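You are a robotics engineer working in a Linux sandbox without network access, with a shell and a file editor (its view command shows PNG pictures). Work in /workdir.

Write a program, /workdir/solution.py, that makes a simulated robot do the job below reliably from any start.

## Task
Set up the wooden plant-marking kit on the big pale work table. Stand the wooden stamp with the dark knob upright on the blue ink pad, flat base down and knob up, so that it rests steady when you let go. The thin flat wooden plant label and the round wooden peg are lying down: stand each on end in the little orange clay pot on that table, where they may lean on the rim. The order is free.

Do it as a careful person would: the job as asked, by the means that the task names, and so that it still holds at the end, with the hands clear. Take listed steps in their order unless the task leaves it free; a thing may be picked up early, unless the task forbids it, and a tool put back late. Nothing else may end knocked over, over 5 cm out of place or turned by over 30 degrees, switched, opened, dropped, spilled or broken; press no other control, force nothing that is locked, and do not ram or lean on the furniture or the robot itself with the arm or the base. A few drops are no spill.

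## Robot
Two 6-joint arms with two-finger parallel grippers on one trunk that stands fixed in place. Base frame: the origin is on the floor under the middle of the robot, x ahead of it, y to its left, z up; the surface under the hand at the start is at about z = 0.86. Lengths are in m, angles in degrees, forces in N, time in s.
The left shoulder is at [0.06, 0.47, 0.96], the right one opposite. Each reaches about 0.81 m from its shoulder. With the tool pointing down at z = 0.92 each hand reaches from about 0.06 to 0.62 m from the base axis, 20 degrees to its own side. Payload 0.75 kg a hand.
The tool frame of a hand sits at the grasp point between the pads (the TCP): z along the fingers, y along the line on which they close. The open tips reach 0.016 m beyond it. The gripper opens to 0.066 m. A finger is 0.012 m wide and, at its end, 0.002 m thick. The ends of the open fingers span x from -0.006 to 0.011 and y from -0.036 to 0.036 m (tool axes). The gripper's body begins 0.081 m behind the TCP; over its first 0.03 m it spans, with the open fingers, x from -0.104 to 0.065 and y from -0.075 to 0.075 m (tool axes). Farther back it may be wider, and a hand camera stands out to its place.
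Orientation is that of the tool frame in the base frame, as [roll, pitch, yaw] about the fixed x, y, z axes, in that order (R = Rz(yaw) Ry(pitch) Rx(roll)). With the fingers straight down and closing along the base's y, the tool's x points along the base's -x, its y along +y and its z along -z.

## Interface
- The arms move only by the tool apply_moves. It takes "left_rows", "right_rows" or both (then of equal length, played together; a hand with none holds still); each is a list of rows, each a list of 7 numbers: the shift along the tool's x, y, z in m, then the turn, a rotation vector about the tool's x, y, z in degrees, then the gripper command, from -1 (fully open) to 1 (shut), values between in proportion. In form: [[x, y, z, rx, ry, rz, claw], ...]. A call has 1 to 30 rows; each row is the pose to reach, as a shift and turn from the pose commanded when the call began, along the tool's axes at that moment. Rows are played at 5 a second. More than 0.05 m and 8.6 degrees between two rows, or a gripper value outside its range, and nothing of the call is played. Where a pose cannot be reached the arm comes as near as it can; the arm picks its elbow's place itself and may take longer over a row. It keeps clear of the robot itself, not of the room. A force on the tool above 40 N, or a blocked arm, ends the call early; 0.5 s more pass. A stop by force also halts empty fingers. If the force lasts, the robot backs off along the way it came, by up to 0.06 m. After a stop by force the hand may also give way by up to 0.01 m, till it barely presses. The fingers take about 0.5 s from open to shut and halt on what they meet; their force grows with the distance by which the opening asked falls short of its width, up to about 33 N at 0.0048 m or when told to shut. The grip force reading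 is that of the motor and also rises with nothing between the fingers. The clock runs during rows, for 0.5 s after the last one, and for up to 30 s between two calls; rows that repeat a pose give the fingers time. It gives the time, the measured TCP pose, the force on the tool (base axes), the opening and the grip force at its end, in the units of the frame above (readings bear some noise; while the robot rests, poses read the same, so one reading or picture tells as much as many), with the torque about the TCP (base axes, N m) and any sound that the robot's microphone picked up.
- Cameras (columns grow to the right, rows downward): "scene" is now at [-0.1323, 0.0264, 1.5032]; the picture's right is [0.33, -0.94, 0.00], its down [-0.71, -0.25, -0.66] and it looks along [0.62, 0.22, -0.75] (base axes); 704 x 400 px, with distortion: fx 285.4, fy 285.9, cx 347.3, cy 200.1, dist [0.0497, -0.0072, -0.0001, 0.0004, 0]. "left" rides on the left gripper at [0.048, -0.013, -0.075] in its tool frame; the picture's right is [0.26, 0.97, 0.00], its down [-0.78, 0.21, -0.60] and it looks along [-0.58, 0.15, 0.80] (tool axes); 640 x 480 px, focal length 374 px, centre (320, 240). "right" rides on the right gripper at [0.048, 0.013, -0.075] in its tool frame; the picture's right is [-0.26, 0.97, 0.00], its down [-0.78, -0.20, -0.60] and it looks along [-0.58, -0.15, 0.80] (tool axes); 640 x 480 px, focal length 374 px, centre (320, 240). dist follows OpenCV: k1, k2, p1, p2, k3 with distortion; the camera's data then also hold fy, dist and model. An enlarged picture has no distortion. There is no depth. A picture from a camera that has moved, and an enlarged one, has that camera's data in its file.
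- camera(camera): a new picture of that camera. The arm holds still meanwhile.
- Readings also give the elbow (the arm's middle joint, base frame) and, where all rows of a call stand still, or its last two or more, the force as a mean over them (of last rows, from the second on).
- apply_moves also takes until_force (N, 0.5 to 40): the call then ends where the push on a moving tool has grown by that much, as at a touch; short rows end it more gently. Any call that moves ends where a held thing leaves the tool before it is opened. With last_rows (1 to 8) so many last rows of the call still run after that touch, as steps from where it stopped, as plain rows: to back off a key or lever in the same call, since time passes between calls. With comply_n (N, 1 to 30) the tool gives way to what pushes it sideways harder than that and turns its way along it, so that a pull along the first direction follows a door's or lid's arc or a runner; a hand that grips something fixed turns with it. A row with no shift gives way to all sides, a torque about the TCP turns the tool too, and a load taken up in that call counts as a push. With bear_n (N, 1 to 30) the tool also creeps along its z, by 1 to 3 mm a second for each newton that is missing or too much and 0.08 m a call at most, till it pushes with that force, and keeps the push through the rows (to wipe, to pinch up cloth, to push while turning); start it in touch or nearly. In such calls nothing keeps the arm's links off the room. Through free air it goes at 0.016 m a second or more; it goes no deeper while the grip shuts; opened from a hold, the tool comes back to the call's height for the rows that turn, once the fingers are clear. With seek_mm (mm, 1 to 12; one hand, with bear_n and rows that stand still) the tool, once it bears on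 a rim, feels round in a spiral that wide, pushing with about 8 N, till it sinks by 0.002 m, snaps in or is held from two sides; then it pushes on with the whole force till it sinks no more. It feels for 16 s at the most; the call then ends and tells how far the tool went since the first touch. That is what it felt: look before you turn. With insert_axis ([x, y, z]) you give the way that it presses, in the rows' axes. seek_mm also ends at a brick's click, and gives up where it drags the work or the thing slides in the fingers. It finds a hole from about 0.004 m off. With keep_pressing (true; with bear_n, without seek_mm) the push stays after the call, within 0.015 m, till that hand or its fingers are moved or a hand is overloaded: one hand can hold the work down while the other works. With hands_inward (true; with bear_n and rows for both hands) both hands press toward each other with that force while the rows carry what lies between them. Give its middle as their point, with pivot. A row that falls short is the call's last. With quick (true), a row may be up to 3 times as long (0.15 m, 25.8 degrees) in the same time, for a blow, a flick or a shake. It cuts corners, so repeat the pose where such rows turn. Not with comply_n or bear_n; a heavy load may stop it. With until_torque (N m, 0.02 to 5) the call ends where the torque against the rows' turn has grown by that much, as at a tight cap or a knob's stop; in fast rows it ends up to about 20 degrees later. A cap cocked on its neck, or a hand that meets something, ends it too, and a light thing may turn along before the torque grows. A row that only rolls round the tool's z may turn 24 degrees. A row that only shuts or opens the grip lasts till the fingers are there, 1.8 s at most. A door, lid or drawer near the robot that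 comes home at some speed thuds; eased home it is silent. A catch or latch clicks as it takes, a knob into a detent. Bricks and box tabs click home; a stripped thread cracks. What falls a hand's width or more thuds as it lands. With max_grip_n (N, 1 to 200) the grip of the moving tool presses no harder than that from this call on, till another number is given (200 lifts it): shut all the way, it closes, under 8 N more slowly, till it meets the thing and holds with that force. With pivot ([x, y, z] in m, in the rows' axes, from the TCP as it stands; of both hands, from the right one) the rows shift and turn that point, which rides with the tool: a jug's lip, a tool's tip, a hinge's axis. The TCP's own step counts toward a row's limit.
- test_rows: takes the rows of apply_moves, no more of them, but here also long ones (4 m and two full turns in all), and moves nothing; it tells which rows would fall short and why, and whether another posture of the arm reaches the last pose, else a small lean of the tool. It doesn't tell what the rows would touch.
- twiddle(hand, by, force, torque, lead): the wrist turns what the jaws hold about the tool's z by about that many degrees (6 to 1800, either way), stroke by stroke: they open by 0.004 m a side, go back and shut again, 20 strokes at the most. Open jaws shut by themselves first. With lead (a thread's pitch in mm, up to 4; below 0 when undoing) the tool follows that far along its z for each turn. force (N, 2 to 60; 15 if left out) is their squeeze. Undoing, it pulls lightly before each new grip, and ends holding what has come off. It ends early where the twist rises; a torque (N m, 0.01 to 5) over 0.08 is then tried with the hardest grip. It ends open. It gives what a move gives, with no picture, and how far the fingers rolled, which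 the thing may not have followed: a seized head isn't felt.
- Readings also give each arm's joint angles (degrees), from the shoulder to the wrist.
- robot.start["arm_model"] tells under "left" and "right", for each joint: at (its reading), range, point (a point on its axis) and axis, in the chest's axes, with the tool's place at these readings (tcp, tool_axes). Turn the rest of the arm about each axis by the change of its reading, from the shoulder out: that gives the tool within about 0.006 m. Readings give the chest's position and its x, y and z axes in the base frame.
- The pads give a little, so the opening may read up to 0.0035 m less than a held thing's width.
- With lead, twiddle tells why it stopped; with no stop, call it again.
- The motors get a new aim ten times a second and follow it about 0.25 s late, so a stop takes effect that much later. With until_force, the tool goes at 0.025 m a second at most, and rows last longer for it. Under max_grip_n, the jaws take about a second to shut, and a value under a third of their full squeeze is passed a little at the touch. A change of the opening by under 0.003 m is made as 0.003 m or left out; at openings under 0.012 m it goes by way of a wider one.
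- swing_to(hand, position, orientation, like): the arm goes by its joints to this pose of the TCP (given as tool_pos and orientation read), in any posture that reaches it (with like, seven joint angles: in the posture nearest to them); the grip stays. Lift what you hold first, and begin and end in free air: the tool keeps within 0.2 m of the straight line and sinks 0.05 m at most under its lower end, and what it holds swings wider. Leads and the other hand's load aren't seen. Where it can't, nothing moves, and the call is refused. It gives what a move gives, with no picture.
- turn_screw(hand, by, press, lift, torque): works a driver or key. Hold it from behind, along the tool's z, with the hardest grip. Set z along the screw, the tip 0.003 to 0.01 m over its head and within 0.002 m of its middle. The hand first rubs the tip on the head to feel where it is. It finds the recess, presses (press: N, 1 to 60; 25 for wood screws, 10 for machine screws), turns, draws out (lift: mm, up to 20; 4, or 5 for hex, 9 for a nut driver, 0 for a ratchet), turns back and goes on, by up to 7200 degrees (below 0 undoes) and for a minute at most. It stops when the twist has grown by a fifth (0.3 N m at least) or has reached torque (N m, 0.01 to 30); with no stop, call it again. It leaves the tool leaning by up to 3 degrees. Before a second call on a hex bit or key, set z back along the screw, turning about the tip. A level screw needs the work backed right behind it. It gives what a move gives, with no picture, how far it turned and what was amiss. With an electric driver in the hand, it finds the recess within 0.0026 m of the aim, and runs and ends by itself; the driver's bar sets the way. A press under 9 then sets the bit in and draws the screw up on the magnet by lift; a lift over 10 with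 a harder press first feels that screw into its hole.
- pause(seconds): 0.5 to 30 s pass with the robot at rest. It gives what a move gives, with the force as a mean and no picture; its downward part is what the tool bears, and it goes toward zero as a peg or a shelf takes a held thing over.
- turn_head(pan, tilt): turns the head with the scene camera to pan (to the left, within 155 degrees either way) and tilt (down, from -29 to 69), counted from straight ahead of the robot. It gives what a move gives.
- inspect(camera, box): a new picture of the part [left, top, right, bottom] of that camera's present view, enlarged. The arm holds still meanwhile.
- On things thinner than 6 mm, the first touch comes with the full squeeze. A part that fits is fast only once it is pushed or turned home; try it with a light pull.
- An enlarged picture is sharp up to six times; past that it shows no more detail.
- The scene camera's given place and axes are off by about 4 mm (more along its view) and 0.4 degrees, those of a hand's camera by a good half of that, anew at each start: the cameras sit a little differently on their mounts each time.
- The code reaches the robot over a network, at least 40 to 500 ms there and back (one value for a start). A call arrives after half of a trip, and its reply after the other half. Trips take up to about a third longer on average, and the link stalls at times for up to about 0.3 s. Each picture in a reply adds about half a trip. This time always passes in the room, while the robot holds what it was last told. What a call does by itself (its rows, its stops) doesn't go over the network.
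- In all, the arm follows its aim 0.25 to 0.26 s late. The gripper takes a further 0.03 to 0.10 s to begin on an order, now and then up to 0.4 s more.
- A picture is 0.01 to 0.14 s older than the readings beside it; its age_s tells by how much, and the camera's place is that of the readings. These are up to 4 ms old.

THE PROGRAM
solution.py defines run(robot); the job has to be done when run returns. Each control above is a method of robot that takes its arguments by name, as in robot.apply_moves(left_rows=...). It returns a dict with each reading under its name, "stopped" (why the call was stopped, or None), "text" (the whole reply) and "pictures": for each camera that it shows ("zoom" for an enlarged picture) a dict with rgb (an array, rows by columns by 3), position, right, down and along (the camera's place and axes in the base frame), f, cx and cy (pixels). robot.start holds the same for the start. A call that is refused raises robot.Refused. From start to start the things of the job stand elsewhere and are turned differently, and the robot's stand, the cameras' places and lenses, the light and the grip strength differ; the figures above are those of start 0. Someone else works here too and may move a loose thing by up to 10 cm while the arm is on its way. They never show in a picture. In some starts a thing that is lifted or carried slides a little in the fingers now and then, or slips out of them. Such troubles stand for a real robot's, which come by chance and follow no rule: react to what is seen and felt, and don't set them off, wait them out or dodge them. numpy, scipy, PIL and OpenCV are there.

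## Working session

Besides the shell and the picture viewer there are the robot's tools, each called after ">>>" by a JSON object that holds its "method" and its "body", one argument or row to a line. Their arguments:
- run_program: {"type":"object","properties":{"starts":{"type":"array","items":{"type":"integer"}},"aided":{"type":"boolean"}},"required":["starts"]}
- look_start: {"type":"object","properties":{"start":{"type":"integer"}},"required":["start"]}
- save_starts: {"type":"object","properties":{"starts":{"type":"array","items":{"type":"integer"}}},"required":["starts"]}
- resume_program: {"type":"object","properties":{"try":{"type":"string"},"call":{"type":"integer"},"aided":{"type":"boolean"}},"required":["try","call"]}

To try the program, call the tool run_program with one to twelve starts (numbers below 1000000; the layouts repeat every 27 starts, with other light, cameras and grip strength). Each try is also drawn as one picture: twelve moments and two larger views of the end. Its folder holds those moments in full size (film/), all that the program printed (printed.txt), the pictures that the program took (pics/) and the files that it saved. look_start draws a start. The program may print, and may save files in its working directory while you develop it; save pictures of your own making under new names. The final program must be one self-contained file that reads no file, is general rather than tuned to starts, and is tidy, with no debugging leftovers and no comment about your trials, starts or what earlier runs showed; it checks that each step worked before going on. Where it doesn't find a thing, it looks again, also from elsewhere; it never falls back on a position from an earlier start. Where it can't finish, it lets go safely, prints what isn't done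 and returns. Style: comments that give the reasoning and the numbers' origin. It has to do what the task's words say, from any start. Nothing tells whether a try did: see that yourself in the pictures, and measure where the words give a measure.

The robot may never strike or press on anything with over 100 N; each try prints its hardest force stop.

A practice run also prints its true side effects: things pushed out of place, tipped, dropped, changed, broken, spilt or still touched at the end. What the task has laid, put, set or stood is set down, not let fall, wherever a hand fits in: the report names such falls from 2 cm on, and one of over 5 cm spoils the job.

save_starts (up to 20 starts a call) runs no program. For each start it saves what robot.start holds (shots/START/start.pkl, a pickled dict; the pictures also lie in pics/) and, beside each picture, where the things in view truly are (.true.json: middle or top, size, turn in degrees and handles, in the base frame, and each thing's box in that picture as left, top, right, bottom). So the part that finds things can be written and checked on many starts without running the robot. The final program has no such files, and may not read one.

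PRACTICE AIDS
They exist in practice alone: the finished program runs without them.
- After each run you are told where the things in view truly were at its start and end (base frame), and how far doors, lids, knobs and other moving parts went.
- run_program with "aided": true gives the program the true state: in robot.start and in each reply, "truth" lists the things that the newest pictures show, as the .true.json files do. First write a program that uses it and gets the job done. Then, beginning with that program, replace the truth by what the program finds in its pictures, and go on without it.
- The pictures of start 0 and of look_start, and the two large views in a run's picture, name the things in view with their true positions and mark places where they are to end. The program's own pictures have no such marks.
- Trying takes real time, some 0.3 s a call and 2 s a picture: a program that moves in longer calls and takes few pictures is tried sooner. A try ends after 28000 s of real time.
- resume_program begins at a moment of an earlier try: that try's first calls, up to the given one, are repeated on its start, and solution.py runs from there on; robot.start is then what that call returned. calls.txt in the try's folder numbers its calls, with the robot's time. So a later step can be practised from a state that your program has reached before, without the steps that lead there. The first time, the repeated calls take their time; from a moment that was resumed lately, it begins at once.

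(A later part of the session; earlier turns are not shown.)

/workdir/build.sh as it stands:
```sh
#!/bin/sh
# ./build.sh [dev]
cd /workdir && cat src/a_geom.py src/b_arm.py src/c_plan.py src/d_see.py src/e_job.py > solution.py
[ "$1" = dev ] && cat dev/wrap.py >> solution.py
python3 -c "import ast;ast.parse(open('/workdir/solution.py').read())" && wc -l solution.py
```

```bash
cd /workdir && ./build.sh dev && wc -l src/* && cat src/a_geom.py src/b_arm.py
```

```text
1539 solution.py
  200 src/a_geom.py
  220 src/b_arm.py
  225 src/c_plan.py
  372 src/d_see.py
  456 src/e_job.py
 1473 total
"""Set up the plant-marking kit: the stamp onto the ink pad, the peg and the label into the pot.

The head camera surveys the table and fixes the frame that all work is done in. Each arm is
matched to that frame by its hand camera, because its motors misread the hand by several degrees.
One thing at a time is planned, picked, carried and set down; then the table is surveyed anew,
so whatever was moved or has slipped is simply found where it now is and done again.
Lengths are in m and angles in degrees; a pose is a 4 x 4 matrix in the base frame.
"""
from collections import namedtuple
from itertools import combinations

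import cv2
import numpy as np
from scipy.ndimage import binary_closing, label, map_coordinates
from scipy.sparse.csgraph import dijkstra
from scipy.spatial.transform import Rotation

TABLE = 0.86  # height of the table top, from the robot's description
X, Y, Z = range(3)


class Setback(Exception):
    """A step did not work as planned; the table has to be looked at again."""


# ---------------------------------------------------------------------------------- poses

def turn(axis, angle):
    """Poses turned about X, Y or Z, for an angle or an array of them."""
    a = np.radians(angle)
    i, j = (axis + 1) % 3, (axis + 2) % 3
    pose = np.tile(np.eye(4), np.shape(a) + (1, 1))
    pose[..., i, i] = pose[..., j, j] = np.cos(a)
    pose[..., j, i], pose[..., i, j] = np.sin(a), -np.sin(a)
    return pose


def shift(x=0.0, y=0.0, z=0.0):
    """Poses shifted by numbers or arrays."""
    offset = np.stack(np.broadcast_arrays(x, y, z), -1)
    pose = np.tile(np.eye(4), offset.shape[:-1] + (1, 1))
    pose[..., :3, 3] = offset
    return pose


def pointing(heading, tilt):
    """The tool tilted from straight down toward a heading, its fingers closing level."""
    return turn(Z, heading) @ turn(Y, 180 - np.asarray(tilt))


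def twisted(twist, pivot):
    """The motion that turns by twist[:3] (radians) about a pivot and shifts by twist[3:]."""
    pose = np.eye(4)
    pose[:3, :3] = Rotation.from_rotvec(twist[:3]).as_matrix()
    pose[:3, 3] = pivot - pose[:3, :3] @ pivot + twist[3:]
    return pose


def camera_pose(shot):
    pose = shift(*shot["position"])
    pose[:3, :3] = np.column_stack([shot["right"], shot["down"], shot["along"]])
    return pose


def place(pose):
    return pose[..., :3, 3]


def carry(pose, points):
    """Points given in a pose's frame, in the frame outside it."""
    return points @ np.swapaxes(pose[..., :3, :3], -1, -2) + place(pose)[..., None, :]


def step_between(a, b):
    """Shift and rotation vector from pose a to pose b, along a's axes."""
    step = np.linalg.inv(a) @ b
    return place(step), Rotation.from_matrix(step[:3, :3]).as_rotvec(degrees=True)


def blend(a, b, share):
    offset, rotation = step_between(a, b)
    return a @ twisted(np.r_[np.radians(rotation), offset] * share, np.zeros(3))


def grid(*axes):
    """All combinations of the given values, one flat array for each."""
    return [m.ravel() for m in np.meshgrid(*axes, indexing="ij")]


def ramp(value, zero, one):
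    return np.clip((value - zero) / (one - zero), 0, 1)


def norm(vectors):
    return np.linalg.norm(vectors, axis=-1)


# --------------------------------------------------------------------------------- the kit

Part = namedtuple("Part", "colour round points")  # a convex piece of a thing


def block(colour, length, width, low, high):
    return Part(colour, False, np.column_stack(
        grid([-length / 2, length / 2], [-width / 2, width / 2], [low, high])))


def lathed(colour, *profile):
    """A round piece through the given (radius, height) pairs."""
    a = np.linspace(0, 2 * np.pi, 20, endpoint=False)
    return Part(colour, True, np.vstack(
        [np.c_[r * np.cos(a), r * np.sin(a), np.full(20, z)] for r, z in profile]))


# Sizes are those of the outlines in enlarged pictures. Each thing's frame has its origin in the
# middle of its foot and z up through it, as it is to stand in the end.
SHAPES = {
    "pad": [block("blue", 0.085, 0.056, 0, 0.011), block("blue", 0.077, 0.052, 0.011, 0.015)],
    "pot": [lathed("clay", (0.025, 0), (0.033, 0.054)),
            lathed("clay", (0.0366, 0.054), (0.037, 0.068))],
    "stamp": [block("varnish", 0.0495, 0.022, 0, 0.018),
              lathed("knob", (0.007, 0.018), (0.006, 0.042)),
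              lathed("knob", (0.006, 0.042), (0.0138, 0.056), (0.0115, 0.072)),
              # A sticker on one side has the table's own colour, so it counts for nothing.
              Part(None, False, np.column_stack(grid([-0.021, 0.021], [-0.011], [0, 0.016])))],
    "peg": [lathed("wood", (0.0045, 0), (0.0065, 0.003), (0.0065, 0.082), (0.0045, 0.085)),
            lathed("wood", (0.004, 0.0864), (0.0066, 0.0893), (0.0074, 0.0926),
                   (0.0066, 0.0959), (0.002, 0.1))],
    "label": [block("pale", 0.004, 0.018, 0, 0.12)],
    # No part of the kit: a mill's crank handle, from its free end.
    "handle": [lathed("wood", (0.006, 0), (0.012, 0.015), (0.0125, 0.035), (0.007, 0.076))],
}
HEIGHT = {kind: max(part.points[:, Z].max() for part in parts) for kind, parts in SHAPES.items()}
KIT = ("pad", "pot", "stamp", "peg", "label")
WIDTH = {"stamp": 0.0276, "peg": 0.013, "label": 0.018}  # between the fingers
KNOB = 0.056  # height of the knob's widest ring
POT_FLOOR, POT_MOUTH_RADIUS = 0.007, 0.031
STICKS = ("peg", "label")
GOAL = {"stamp": "pad", "peg": "pot", "label": "pot"}


class Thing:
    def __init__(self, kind, pose):
        self.kind, self.pose = kind, pose

    def at(self, height):
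        """The point of its axis at that height over its foot."""
        return place(self.pose) + height * self.pose[:3, Z]

    @property
    def middle(self):
        return self.at(HEIGHT[self.kind] / 2)

    @property
    def lean(self):
        return np.degrees(np.arccos(np.clip(self.pose[2, Z], -1, 1)))

    @property
    def standing(self):
        """On one end or the other, leaning by 50 degrees at most."""
        return abs(self.lean - 90) > 40

    def moved(self, motion):
        return Thing(self.kind, motion @ self.pose)

    def reversed(self):
        """The same place taken up with the ends swapped."""
        return Thing(self.kind, self.pose @ shift(z=HEIGHT[self.kind]) @ turn(X, 180))

    def parts(self):
        """Its pieces as they show: deep in the pot a stick has the clay's colour, so is cut off."""
        parts = [part._replace(points=carry(self.pose, part.points)) for part in SHAPES[self.kind]]
        if self.kind in STICKS and self.standing:
            for _, _, points in parts:
                points += np.maximum(TABLE + 0.05 - points[:, Z:], 0) * self.pose[:3, Z] / self.pose[Z, Z]
        return parts

    def solids(self):
        return [Solid(self.pose, part.points.min(0), part.points.max(0), part.round)
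                for part in SHAPES[self.kind] if part.colour]


class Solid:
    """A box, or a cylinder along its frame's z, for the arm to keep clear of."""

    def __init__(self, pose, low, high, is_round=False):
        low, high = np.array(low), np.array(high)
        self.inward = np.linalg.inv(pose @ shift(*(low + high) / 2))
        self.half, self.round = (high - low) / 2, is_round

    def distance(self, points):
        local = np.abs(points @ self.inward[:3, :3].T + place(self.inward))
        x, y, z = np.moveaxis(local - self.half, -1, 0)
        if self.round:
            x = y = np.hypot(local[..., X], local[..., Y]) - self.half[X]
        outside = np.maximum(x, 0) ** 2 + np.maximum(z, 0) ** 2
        if not self.round:
            outside += np.maximum(y, 0) ** 2
        return np.sqrt(outside) + np.minimum(np.maximum(np.maximum(x, y), z), 0)


# --------------------------------------------------------------------------------- one arm

# Link lengths from robot.start["arm_model"]; the six moving joints from the shoulder out.
ELBOW_AHEAD, UPPER_ARM, FOREARM, HAND = 0.06, 0.3, 0.3, 0.2
# Joint ranges in use: inside the true ones by what calibration may add, and off the straight
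# elbow and the straight wrist, where a small step of the tool swings the joints wide.
JOINT_LOW = np.array([-60, -70, 26, -160, 20, -162])
JOINT_HIGH = np.array([170, 66, 145, 160, 119, 162])
OPEN = 0.066
TIP = np.array([0.0025, 0, 0.016])  # middle of the fingertips' edge in the tool frame
TIP_HALF_WIDTH = 0.005

# Balls (x, y, z, radius; mm, tool frame) that cover the hand as the head camera shows it.
FINGER_BALLS = np.array([(2.5, 1, 10, 6), (1, 3, -3, 11), (7, 6, -20, 11), (-7, 6, -20, 11),
                         (13, 9, -40, 13), (-13, 9, -40, 13), (11, 12, -62, 16),
                         (-11, 12, -62, 16)]) / 1000
BODY_BALLS = np.array([(4, y, -89, 27) for y in (-55, -20, 20, 55)]  # rail
                      + [(53, -11, -83, 18), (53, 11, -83, 18)]  # camera, on either hand
                      + [(-12, 0, -118, 36), (-58, 0, -117, 30), (-88, 0, -117, 35)]  # motor, mount
                      + [(0, 0, -160, 38), (0, 0, -200, 42)]) / 1000  # wrist
FOREARM_BALLS = np.array([(0, 0, z, 0.04) for z in np.linspace(0, 0.25, 6)])


def link_frames(sign, joints):
    """Poses of the forearm and of the tool; sign is -1 for the left arm, 1 for the right."""
    q = np.moveaxis(joints, -1, 0)
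    forearm = (shift(0.06, -0.47 * sign, 0.96) @ turn(Z, sign * q[0]) @ turn(Y, q[1])
               @ shift(ELBOW_AHEAD, 0, UPPER_ARM) @ turn(Y, q[2]))
    tool = (forearm @ turn(Z, sign * q[3]) @ shift(z=FOREARM) @ turn(Y, q[4])
            @ turn(Z, sign * q[5]) @ shift(z=HAND))
    return forearm, tool


def solve_joints(sign, pose):
    """Elbow-up joints for tool poses. Out of reach, the elbow comes out straight."""
    x, y, z = np.moveaxis(place(pose) - HAND * pose[..., :3, Z] - [0.06, -0.47 * sign, 0.96], -1, 0)
    heading, out = np.degrees(np.arctan2(y, x)), np.hypot(x, y)
    span, upper = np.hypot(out, z), np.hypot(ELBOW_AHEAD, UPPER_ARM)

    def corner(beside, opposite):
        cosine = (beside ** 2 + span ** 2 - opposite ** 2) / (2 * beside * span)
        return np.degrees(np.arccos(np.clip(cosine, -1, 1)))

    slope = np.degrees(np.arctan2(out, z))
    shoulder = slope - corner(upper, FOREARM) - np.degrees(np.arctan2(ELBOW_AHEAD, UPPER_ARM))
    forearm = slope + corner(FOREARM, upper)
    m = turn(Y, -forearm) @ turn(Z, -heading) @ pose
    return np.stack([sign * heading, shoulder, forearm - shoulder,
                     sign * np.degrees(np.arctan2(m[..., 1, 2], m[..., 0, 2])),
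                     np.degrees(np.arccos(np.clip(m[..., 2, 2], -1, 1))),
                     sign * np.degrees(np.arctan2(m[..., 2, 1], -m[..., 2, 0]))], -1)


class Arm:
    """An arm that knows how wrong its readings are and how far its soft joints trail."""

    def __init__(self, robot, side):
        self.robot, self.side = robot, side
        self.sign = -1 if side == "left" else 1
        # The error is told as six joint offsets and a shift of the shoulder, with their
        # covariance: the hand is off by up to 7 degrees, mostly in the wrist's two rolls...
        self.error = np.zeros(9)
        self.doubt = np.diag(np.array([0.7, 1.1, 1.0, 3.3, 1.7, 2.7, 0.007, 0.007, 0.007]) ** 2)
        # ...yet in a usual working posture by only some millimetres at the fingertips...
        tips = self.sensitivity(np.array([40.0, 15, 65, 0, 100, 0]))[3:]
        self.learn(tips, np.zeros(3), np.eye(3) * 0.004 ** 2)
        # ...to which the head camera's own error adds (4 mm and 0.4 degrees at 0.8 m).
        self.doubt[6:, 6:] += np.diag([0.008, 0.007, 0.003]) ** 2
        # How far each joint's command has to lead it, going down (row 0) and up (row 1).
        # These are a little under what joint friction takes; every free move refines them.
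        self.lead = np.array([[-0.1, -1.1, -0.7, -0.2, -0.3, -0.3], [0.1, 0.5, 0.3, 0.2, 0.3, 0.3]])
        self.rising = np.zeros(6, int)
        self.claw = -1.0
        self.held = None  # the thing in the fingers, in the tool frame
        self.taken_at = None  # the tool's pose when it took that thing
        self.note(robot.start)
        self.aim = self.read_pose
        self.mount = np.linalg.inv(self.read_pose) @ camera_pose(robot.start["pictures"][side])

    def note(self, reply):
        self.read_pose = shift(*reply[f"{self.side}_tool_pos"])
        self.read_pose[:3, :3] = Rotation.from_euler(
            "xyz", reply[f"{self.side}_orientation"], degrees=True).as_matrix()
        self.opening = reply[f"{self.side}_opening"]

    # Where the arm truly is.

    @property
    def joints(self):
        return solve_joints(self.sign, self.read_pose) + self.error[:6]

    @property
    def pose(self):
        return self.pose_at(self.joints)

    def pose_at(self, joints):
        return shift(*self.error[6:]) @ link_frames(self.sign, joints)[1]

    def joints_for(self, pose):
        return solve_joints(self.sign, shift(*-self.error[6:]) @ pose)

    def sensitivity(self, joints):
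        """The tool's twist about the TCP for a unit of each of the nine errors."""
        small = 0.01
        pose, nudged = self.pose_at(joints), self.pose_at(joints + small * np.eye(6))
        spin = Rotation.from_matrix(nudged[:, :3, :3] @ pose[:3, :3].T).as_rotvec()
        return np.c_[np.c_[spin, place(nudged) - place(pose)].T / small, np.eye(6)[:, 3:]]

    def learn(self, rows, surprise, noise):
        """Kalman step: rows @ error was measured that much beyond what was believed."""
        gain = self.doubt @ rows.T @ np.linalg.inv(rows @ self.doubt @ rows.T + noise)
        self.error = self.error + gain @ surprise
        self.doubt = self.doubt - gain @ rows @ self.doubt

    def balls(self, joints, opening, held=None):
        """Centres and radii of the balls round the arm: first the body's, then the fingers',
        then those of a held thing."""
        finger = FINGER_BALLS + [0, opening / 2, 0, 0]
        hand = [BODY_BALLS, finger, finger * [1, -1, 1, 1]] + ([cover(held)] if held else [])
        hand = np.vstack(hand)
        forearm, tool = link_frames(self.sign, joints)
        centres = [carry(forearm, FOREARM_BALLS[:, :3]), carry(tool, hand[:, :3])]
        return np.concatenate(centres, -2) + self.error[6:], np.r_[FOREARM_BALLS[:, 3], hand[:, 3]]

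    # Moving.

    def play(self, aims, **options):
        """Command a chain of tool poses, cut into rows and calls that the robot accepts."""
        chain = [self.aim]
        for aim in aims:
            offset, rotation = step_between(chain[-1], aim)
            count = int(max(norm(offset) / 0.045, norm(rotation) / 8)) + 1
            chain += [blend(chain[-1], aim, (k + 1) / count) for k in range(count)]
        for first in range(1, len(chain), 22):  # 22 rows stay under half a turn
            rows = [[*map(float, np.r_[step_between(self.aim, aim)]), self.claw]
                    for aim in chain[first:first + 22]]
            reply = self.robot.apply_moves(**{f"{self.side}_rows": rows}, **options)
            self.aim = chain[first:first + 22][-1]
            self.note(reply)
            offset, rotation = step_between(self.aim, self.read_pose)
            # Friction alone leaves a stretched arm up to 45 mm behind its aim.
            short = any("out of reach" in name for name in reply) or norm(offset) > 0.07
            if reply["stopped"] or short or norm(rotation) > 12:
                self.halt(reply)
                raise Setback(f"the {self.side} arm was stopped ({reply['stopped'] or 'short'})")

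    def halt(self, reply):
        """Aim at where the tool is, so that rows count from a known pose again."""
        self.aim = self.read_pose
        if not reply["stopped"]:  # a stop by force has done that already
            self.note(self.robot.swing_to(hand=self.side, position=reply[f"{self.side}_tool_pos"],
                                          orientation=reply[f"{self.side}_orientation"]))

    def follow(self, path, free=True):
        """Go through a path of true joints, leading each joint by its friction."""
        began, reached, aims = self.joints, self.joints, []
        for joints in path:
            moving = np.abs(joints - reached) > 0.08  # less is lost in the readings' rounding
            self.rising = np.where(moving, joints > reached, self.rising)
            reached = np.where(moving, joints, reached)
            command = joints - self.error[:6] + self.lead[self.rising, range(6)]
            aims.append(link_frames(self.sign, command)[1])
        # The error drifts with posture: by about this much over a swing of 60 degrees.
        drift = np.array([0.1, 0.1, 0.1, 0.25, 0.25, 0.25, 0.0015, 0.0015, 0.0015])
        self.doubt = self.doubt + np.diag(drift ** 2) * np.abs(path[-1] - began).max() / 60
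        self.play(aims)
        if free:
            self.lead[self.rising, range(6)] += np.clip(path[-1] - self.joints, -1, 1)
            self.lead = np.clip(self.lead, -4, 4)

    def line(self, pose, pace=0.012, free=True):
        """A straight move at so many metres a row."""
        here = self.pose
        offset, rotation = step_between(here, pose)
        count = int(max(norm(offset) / pace, norm(rotation) / 4)) + 1
        poses = [blend(here, pose, (k + 1) / count) for k in range(count)]
        self.follow(self.joints_for(np.array(poses)), free)

    def settle(self, pose, within=0.0015):
        """A straight move, repeated while the soft joints leave the tool short of the pose."""
        for _ in range(4):
            offset, rotation = step_between(self.pose, pose)
            if norm(offset) < within and norm(rotation) < 1:
                break
            self.line(pose)

    def lower(self, depth):
        """Go down in small steps and tell whether something stopped the hand on the way.

        Friction drowns light forces, so touch is told from the hand staying behind: it gives
        about 2.3 N a millimetre, so 3.5 mm is a gentle 8 N, which is then taken off again.
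        """
        start = self.pose
        for down in np.linspace(0, depth, int(depth / 0.003) + 2)[1:]:
            wanted = shift(z=-down) @ start
            self.follow([self.joints_for(wanted)], free=False)
            behind = place(self.pose)[Z] - place(wanted)[Z]
            if behind > 0.0035:
                self.play([shift(z=behind) @ self.aim])
                return True
        return False

    def grip(self, opening):
        self.claw = float(np.clip(1 - 2 * opening / OPEN, -1, 1))
        self.play([self.aim] * 3)


def cover(thing):
    """Balls (x, y, z, radius) that cover a stick or the stamp."""
    if thing.kind == "stamp":
        balls = [(x, 0, 0.013, 0.015) for x in (-0.015, 0, 0.015)]
        balls += [(0, 0, 0.036, 0.008), (0, 0, KNOB + 0.002, 0.015)]
    elif thing.kind == "label":
        balls = [(0, y, z, 0.004) for y in (-0.006, 0.006) for z in np.linspace(0.003, 0.117, 10)]
    else:
        balls = [(0, 0, z, 0.007) for z in np.linspace(0.006, 0.094, 9)]
    balls = np.array(balls)
    return np.c_[carry(thing.pose, balls[:, :3]), balls[:, 3]]
```

```bash
cd /workdir && cat src/c_plan.py
```

```text
# -------------------------------------------------------------------------------- planning

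BODY_COUNT = len(FOREARM_BALLS) + len(BODY_BALLS)
HOVER = 0.045  # over a grasp, and back from a thing that was let go
CARRY_IN = {"stamp": 0.025, "peg": 0.085, "label": 0.085}  # clears the pad's edge, the pot's rim
APPROACH = {"stamp": OPEN, "peg": 0.04, "label": 0.044}  # leaves 13 mm or more on each side
RELEASE = {"stamp": 0.056, "peg": 0.03, "label": 0.034}
# The robot's own plate and the turrets that its arms stand on.
ROBOT_SOLIDS = [Solid(shift(), (-0.3, -0.65, 0.7), (0.17, 0.65, 0.84))] + [
    Solid(shift(0.06, y), (-0.075, -0.075, 0.8), (0.075, 0.075, 1.02), True) for y in (-0.47, 0.47)]

SIDES = np.arange(0, 360, 30)  # round the pot, where a stick may lean

# Where a thing is to go: its base, the solids round that, the head camera's place,
# and a cost for each of the SIDES.
Site = namedtuple("Site", "base solids eye side_costs")
Plan = namedtuple("Plan", "cost arm grasp goal_costs")


def gaps(solids, centres, radii):
    """Each ball's distance from the nearest solid."""
    return np.min([solid.distance(centres) for solid in solids], 0) - radii


def clearance(arm, joints, solids, opening, held=None, at_work=False):
    """The arm's least distance from the solids and the table, which fingers at work may touch."""
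    centres, radii = arm.balls(joints, opening, held)
    over_table = centres[..., Z] - radii - TABLE
    if at_work:
        over_table = over_table[..., :BODY_COUNT]
    return np.minimum(gaps(solids + ROBOT_SOLIDS, centres, radii).min(-1), over_table.min(-1))


def crowding(gap):
    """A cost that starts at a gap of 25 mm and is steep under the hand's 5 mm of doubt."""
    return 3 * ramp(gap, 0.025, 0) ** 2 + 400 * np.maximum(0.005 - gap, 0)


def strain(joints):
    """A cost for joints near the ends of their ranges, and infinite beyond."""
    room = np.minimum(joints - JOINT_LOW, JOINT_HIGH - joints)
    cost = (ramp(room, np.array([10, 10, 20, 40, 20, 25]), 0) ** 2).sum(-1)
    # With the wrist bent right back, the mount on a rolled hand would meet the forearm.
    folded = (joints[..., 4] > 100) & (np.abs(joints[..., 5]) > 120)
    return np.where((room.min(-1) < 0) | folded, np.inf, cost)


def in_view(eye, points, centres, radii):
    """Which points can be seen from the eye past the balls, for each of many postures."""
    rays = points - eye[..., None, :]
    far = norm(rays)[..., None]
    balls = centres - eye[..., None, :]
    along = rays / far @ np.swapaxes(balls, -1, -2)
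    beside = (balls ** 2).sum(-1)[..., None, :] - along ** 2
    return ~((beside < radii ** 2) & (along > 0) & (along < far)).any(-1)


def rate(arm, stations, solids, base_cost, watch=None):
    """Cost of passing straight through stations, each a pair of tool poses and an opening.
    watch is an eye and points that the arm should not hide from it at the first station."""
    joints = np.array([arm.joints_for(poses) for poses, _ in stations])
    cost = base_cost + strain(joints).max(0)
    cost[np.abs(np.diff(joints, axis=0)).max((0, -1), initial=0) > 45] = np.inf  # wrist flips
    # The room is tried only for the likeliest 6000, as it takes most of the time.
    worth = cost < min(np.sort(cost, None)[:6000].max() + 1e-9, 1e3)
    gap = np.min([clearance(arm, q[worth], solids, opening, at_work=True)
                  for q, (_, opening) in zip(joints, stations)], 0, initial=1)
    cost[worth] += crowding(gap)
    if watch:
        cost[worth] += 3 * (~in_view(*watch, *arm.balls(joints[0][worth], stations[0][1]))).mean(-1) ** 2
    cost[~worth] = np.inf
    return cost


def grasps(thing):
    """Tool poses that take the thing, and what speaks against each."""
    if thing.kind == "stamp" and thing.standing:
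        heading, tilt = grid(np.arange(0, 360, 15), np.arange(0, 71, 10))
        poses = shift(*thing.at(KNOB)) @ pointing(heading, tilt) @ shift(-TIP[X], 0, -0.003)
        return poses, 0.3 * (tilt / 70) ** 2
    # What lies is taken from above, with the fingertips on the table and slanted toward its
    # foot: the more they slant, the less the hand has to tilt to stand it up.
    slant, roll = grid([-10, 0, 10, 20, 28, 35, 42], [0, 180])
    poses, costs = [], []
    for way, doubt in ((thing, 0), (thing.reversed(), 1.2))[:1 if thing.kind == "stamp" else 2]:
        # Near the top end, yet behind the peg's ball, which would swivel between the fingers.
        height = {"stamp": KNOB - 0.003, "label": 0.105, "peg": 0.088 if doubt else 0.074}
        x, y, z = way.at(height[thing.kind])
        floor = max(TABLE, z - {"stamp": 0.0138, "label": 0.002, "peg": 0.007}[thing.kind])
        heading = np.degrees(np.arctan2(-way.pose[Y, Z], -way.pose[X, Z]))
        lift = TIP_HALF_WIDTH * np.abs(np.sin(np.radians(slant)))
        # pointing() has the tool's x backward, so half a turn brings the camera to the foot.
        poses.append(shift(x, y, floor + lift) @ pointing(heading, slant) @ turn(Z, 180 - roll)
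                     @ shift(*-TIP))
        costs.append(doubt + 0.6 * ramp(np.abs(slant), 15, 42) ** 2 + roll / 180)
    return np.concatenate(poses), np.concatenate(costs)


def in_hand(thing, grasp):
    """The thing in the tool frame once the fingers have centred it, held end up."""
    held = thing.moved(np.linalg.inv(grasp))
    if thing.kind != "stamp" and norm(held.at(0)) < norm(held.at(HEIGHT[thing.kind])):
        held = held.reversed()
    return held.moved(shift(y=-held.at(HEIGHT[thing.kind] * 0.8)[Y]))


def goals(kind, site):
    """Poses in which the thing may be let go on or in its base, and what speaks against each."""
    base = site.base
    if kind == "stamp":
        # The middle of the felt is best; off it only to keep clear of something overhead.
        spin, x, y = grid(np.arange(0, 360, 15), [-0.01, 0, 0.01], np.linspace(-0.014, 0.014, 5))
        poses = base.pose @ shift(x, y, HEIGHT["pad"]) @ turn(Z, spin)
        sole = carry(shift(x, y) @ turn(Z, spin), SHAPES["stamp"][0].points)
        spare = (SHAPES["pad"][1].points.max(0) - np.abs(sole))[..., :2].min((1, 2))
        cost = 60 * np.hypot(x, y) + 1.5 * ramp(spare, 0.008, 0) + 500 * np.maximum(-spare, 0)
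    else:
        # A slight lean sends the stick to a chosen side of the rim and leaves the other free.
        side, lean, spin = grid(SIDES, [8, 14, 20], np.arange(0, 360, 15))
        foot = np.interp(lean, [8, 20], [0.008, -0.003])
        poses = (base.pose @ turn(Z, side) @ shift(foot, 0, POT_FLOOR + 0.002) @ turn(Y, lean)
                 @ turn(Z, spin))
        cost = 0.8 * ramp(lean, 8, 20) ** 2 + np.interp(side, SIDES, site.side_costs)
        if kind == "label":  # it topples over its flat side, whichever way it leans
            cost += 3 * ramp(np.abs(np.cos(np.radians(spin))), 0.85, 0.3)
    balls = cover(Thing(kind, np.eye(4)))
    gap = np.min([gaps(site.solids, carry(shift(z=up) @ poses, balls[:, :3]), balls[:, 3]).min(-1)
                  for up in np.linspace(0, CARRY_IN[kind], 4)], 0)
    return poses, cost + crowding(gap)


def rate_goals(arm, kind, tools, site, base_cost):
    """Cost of bringing the tool down to these poses, letting go and drawing back. Just before,
    the head camera should see the base, and over the pot the stick as well."""
    marks = SHAPES[site.base.kind][1].points
    if kind in STICKS:
        marks = np.r_[marks[20::4], [(0, 0, z) for z in (0.02, 0.1, 0.13, 0.16)]]
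    stations = [(shift(z=CARRY_IN[kind]) @ tools, WIDTH[kind]),
                (shift(z=CARRY_IN[kind] / 2) @ tools, WIDTH[kind]),
                (tools, RELEASE[kind]), (tools @ shift(z=-HOVER), RELEASE[kind])]
    return rate(arm, stations, site.solids + site.base.solids(), base_cost,
                (site.eye, carry(site.base.pose, marks)))


def plan_transfer(arm, thing, site, tries=0):
    """The best grasp for this arm, given that it must also set the thing on or in its base."""
    kind = thing.kind
    poses, cost = grasps(thing)
    # After a try that failed, chance has a say, so that the same mistake is not made again.
    cost = cost + min(tries, 3) * np.random.default_rng(tries).random(len(cost))
    cost = rate(arm, [(shift(z=HOVER) @ poses, APPROACH[kind]), (poses, APPROACH[kind])],
                site.solids + site.base.solids(), cost)
    ends, end_cost = goals(kind, site)
    tools = ends @ np.array([np.linalg.inv(in_hand(thing, pose).pose) for pose in poses])[:, None]
    swing = np.abs(arm.joints_for(tools) - arm.joints_for(poses)[:, None]).max(-1)
    cost = rate_goals(arm, kind, tools, site, cost[:, None] + end_cost + swing / 200)
    return Plan(cost.min(), arm, poses[cost.min(1).argmin()], cost.min(0))


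def sides_taken(plans):
    """What it costs the label, by these plans for it, if the peg leans to each of the SIDES."""
    own = np.min([plan.goal_costs.reshape(len(SIDES), -1).min(1) for plan in plans], 0)
    apart = np.abs((SIDES[:, None] - SIDES + 180) % 360 - 180)
    cost = (np.minimum(own, 50) + 6 * ramp(apart, 170, 0) ** 2).min(1)
    return cost - cost.min()


def plan_goal(arm, site):
    """The best tool pose for letting go of the held thing, as it now sits in the fingers."""
    ends, cost = goals(arm.held.kind, site)
    tools = ends @ np.linalg.inv(arm.held.pose)
    swing = np.abs(arm.joints_for(tools) - arm.joints).max(-1)
    cost = rate_goals(arm, arm.held.kind, tools, site, cost + swing / 100)
    return cost.min(), tools[cost.argmin()]


def joint_line(arm, a, b):
    """Joints from a to b in steps of one row: 3 cm or 5 degrees of the tool at most."""
    poses = arm.pose_at(np.linspace(a, b, 9))
    turns = Rotation.from_matrix(np.swapaxes(poses[:-1, :3, :3], 1, 2) @ poses[1:, :3, :3])
    rows = 8 * max(norm(np.diff(place(poses), axis=0)).max() / 0.03,
                   np.degrees(turns.magnitude()).max() / 5, np.abs(b - a).max() / 80)
    return np.linspace(a, b, int(rows) + 2)[1:]


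def plan_route(arm, goal, solids):
    """A joint path to the goal that keeps clear of everything: the shortest chain through
    random postures, whose links are tested only as they come up."""
    start, rng = arm.joints, np.random.default_rng(0)

    def gap(joints):
        return clearance(arm, joints, solids, max(arm.opening, 0.02), arm.held)

    # Postures between the two ends, some scattered and some just raised or drawn back.
    between = start + (goal - start) * np.clip(rng.uniform(-0.2, 1.2, (500, 1)), 0, 1)
    between += rng.normal(size=(500, 6)) * [6, 6, 6, 20, 15, 20] * (rng.random((500, 1)) > 0.5)
    nodes = arm.joints_for(shift(*rng.uniform([-0.1, -0.04, 0], [0.02, 0.04, 0.14], (500, 3)).T)
                           @ arm.pose_at(between))
    nodes = nodes[np.isfinite(strain(nodes))]
    start_gap, goal_gap = gap(np.array([start, goal]))
    for margin in (0.025, 0.012, 0.004):
        stops = np.vstack([start, goal, nodes[gap(nodes) > margin][:100]])
        length = norm((stops[:, None] - stops) * [1, 1, 1, 0.4, 0.5, 0.3]) + 3
        for _ in range(250):
            total, before = dijkstra(length, indices=0, return_predecessors=True)
            if np.isinf(total[1]):
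                break
            path, b = [], 1
            while b:
                a = before[b]
                fine = np.linspace(stops[a], stops[b], 30)
                tips = place(arm.pose_at(fine))
                # An end may itself be tight; the margin then grows with the distance from it.
                need = np.min([np.full(30, margin),
                               start_gap - 0.002 + norm(tips - place(arm.pose_at(start))) / 5,
                               goal_gap - 0.002 + norm(tips - place(arm.pose_at(goal))) / 5], 0)
                if (gap(fine) < need).any():
                    length[a, b] = length[b, a] = np.inf
                    break
                path, b = [joint_line(arm, stops[a], stops[b])] + path, a
            else:
                return np.vstack(path)
    raise Setback(f"the {arm.side} arm finds no clear way")
```

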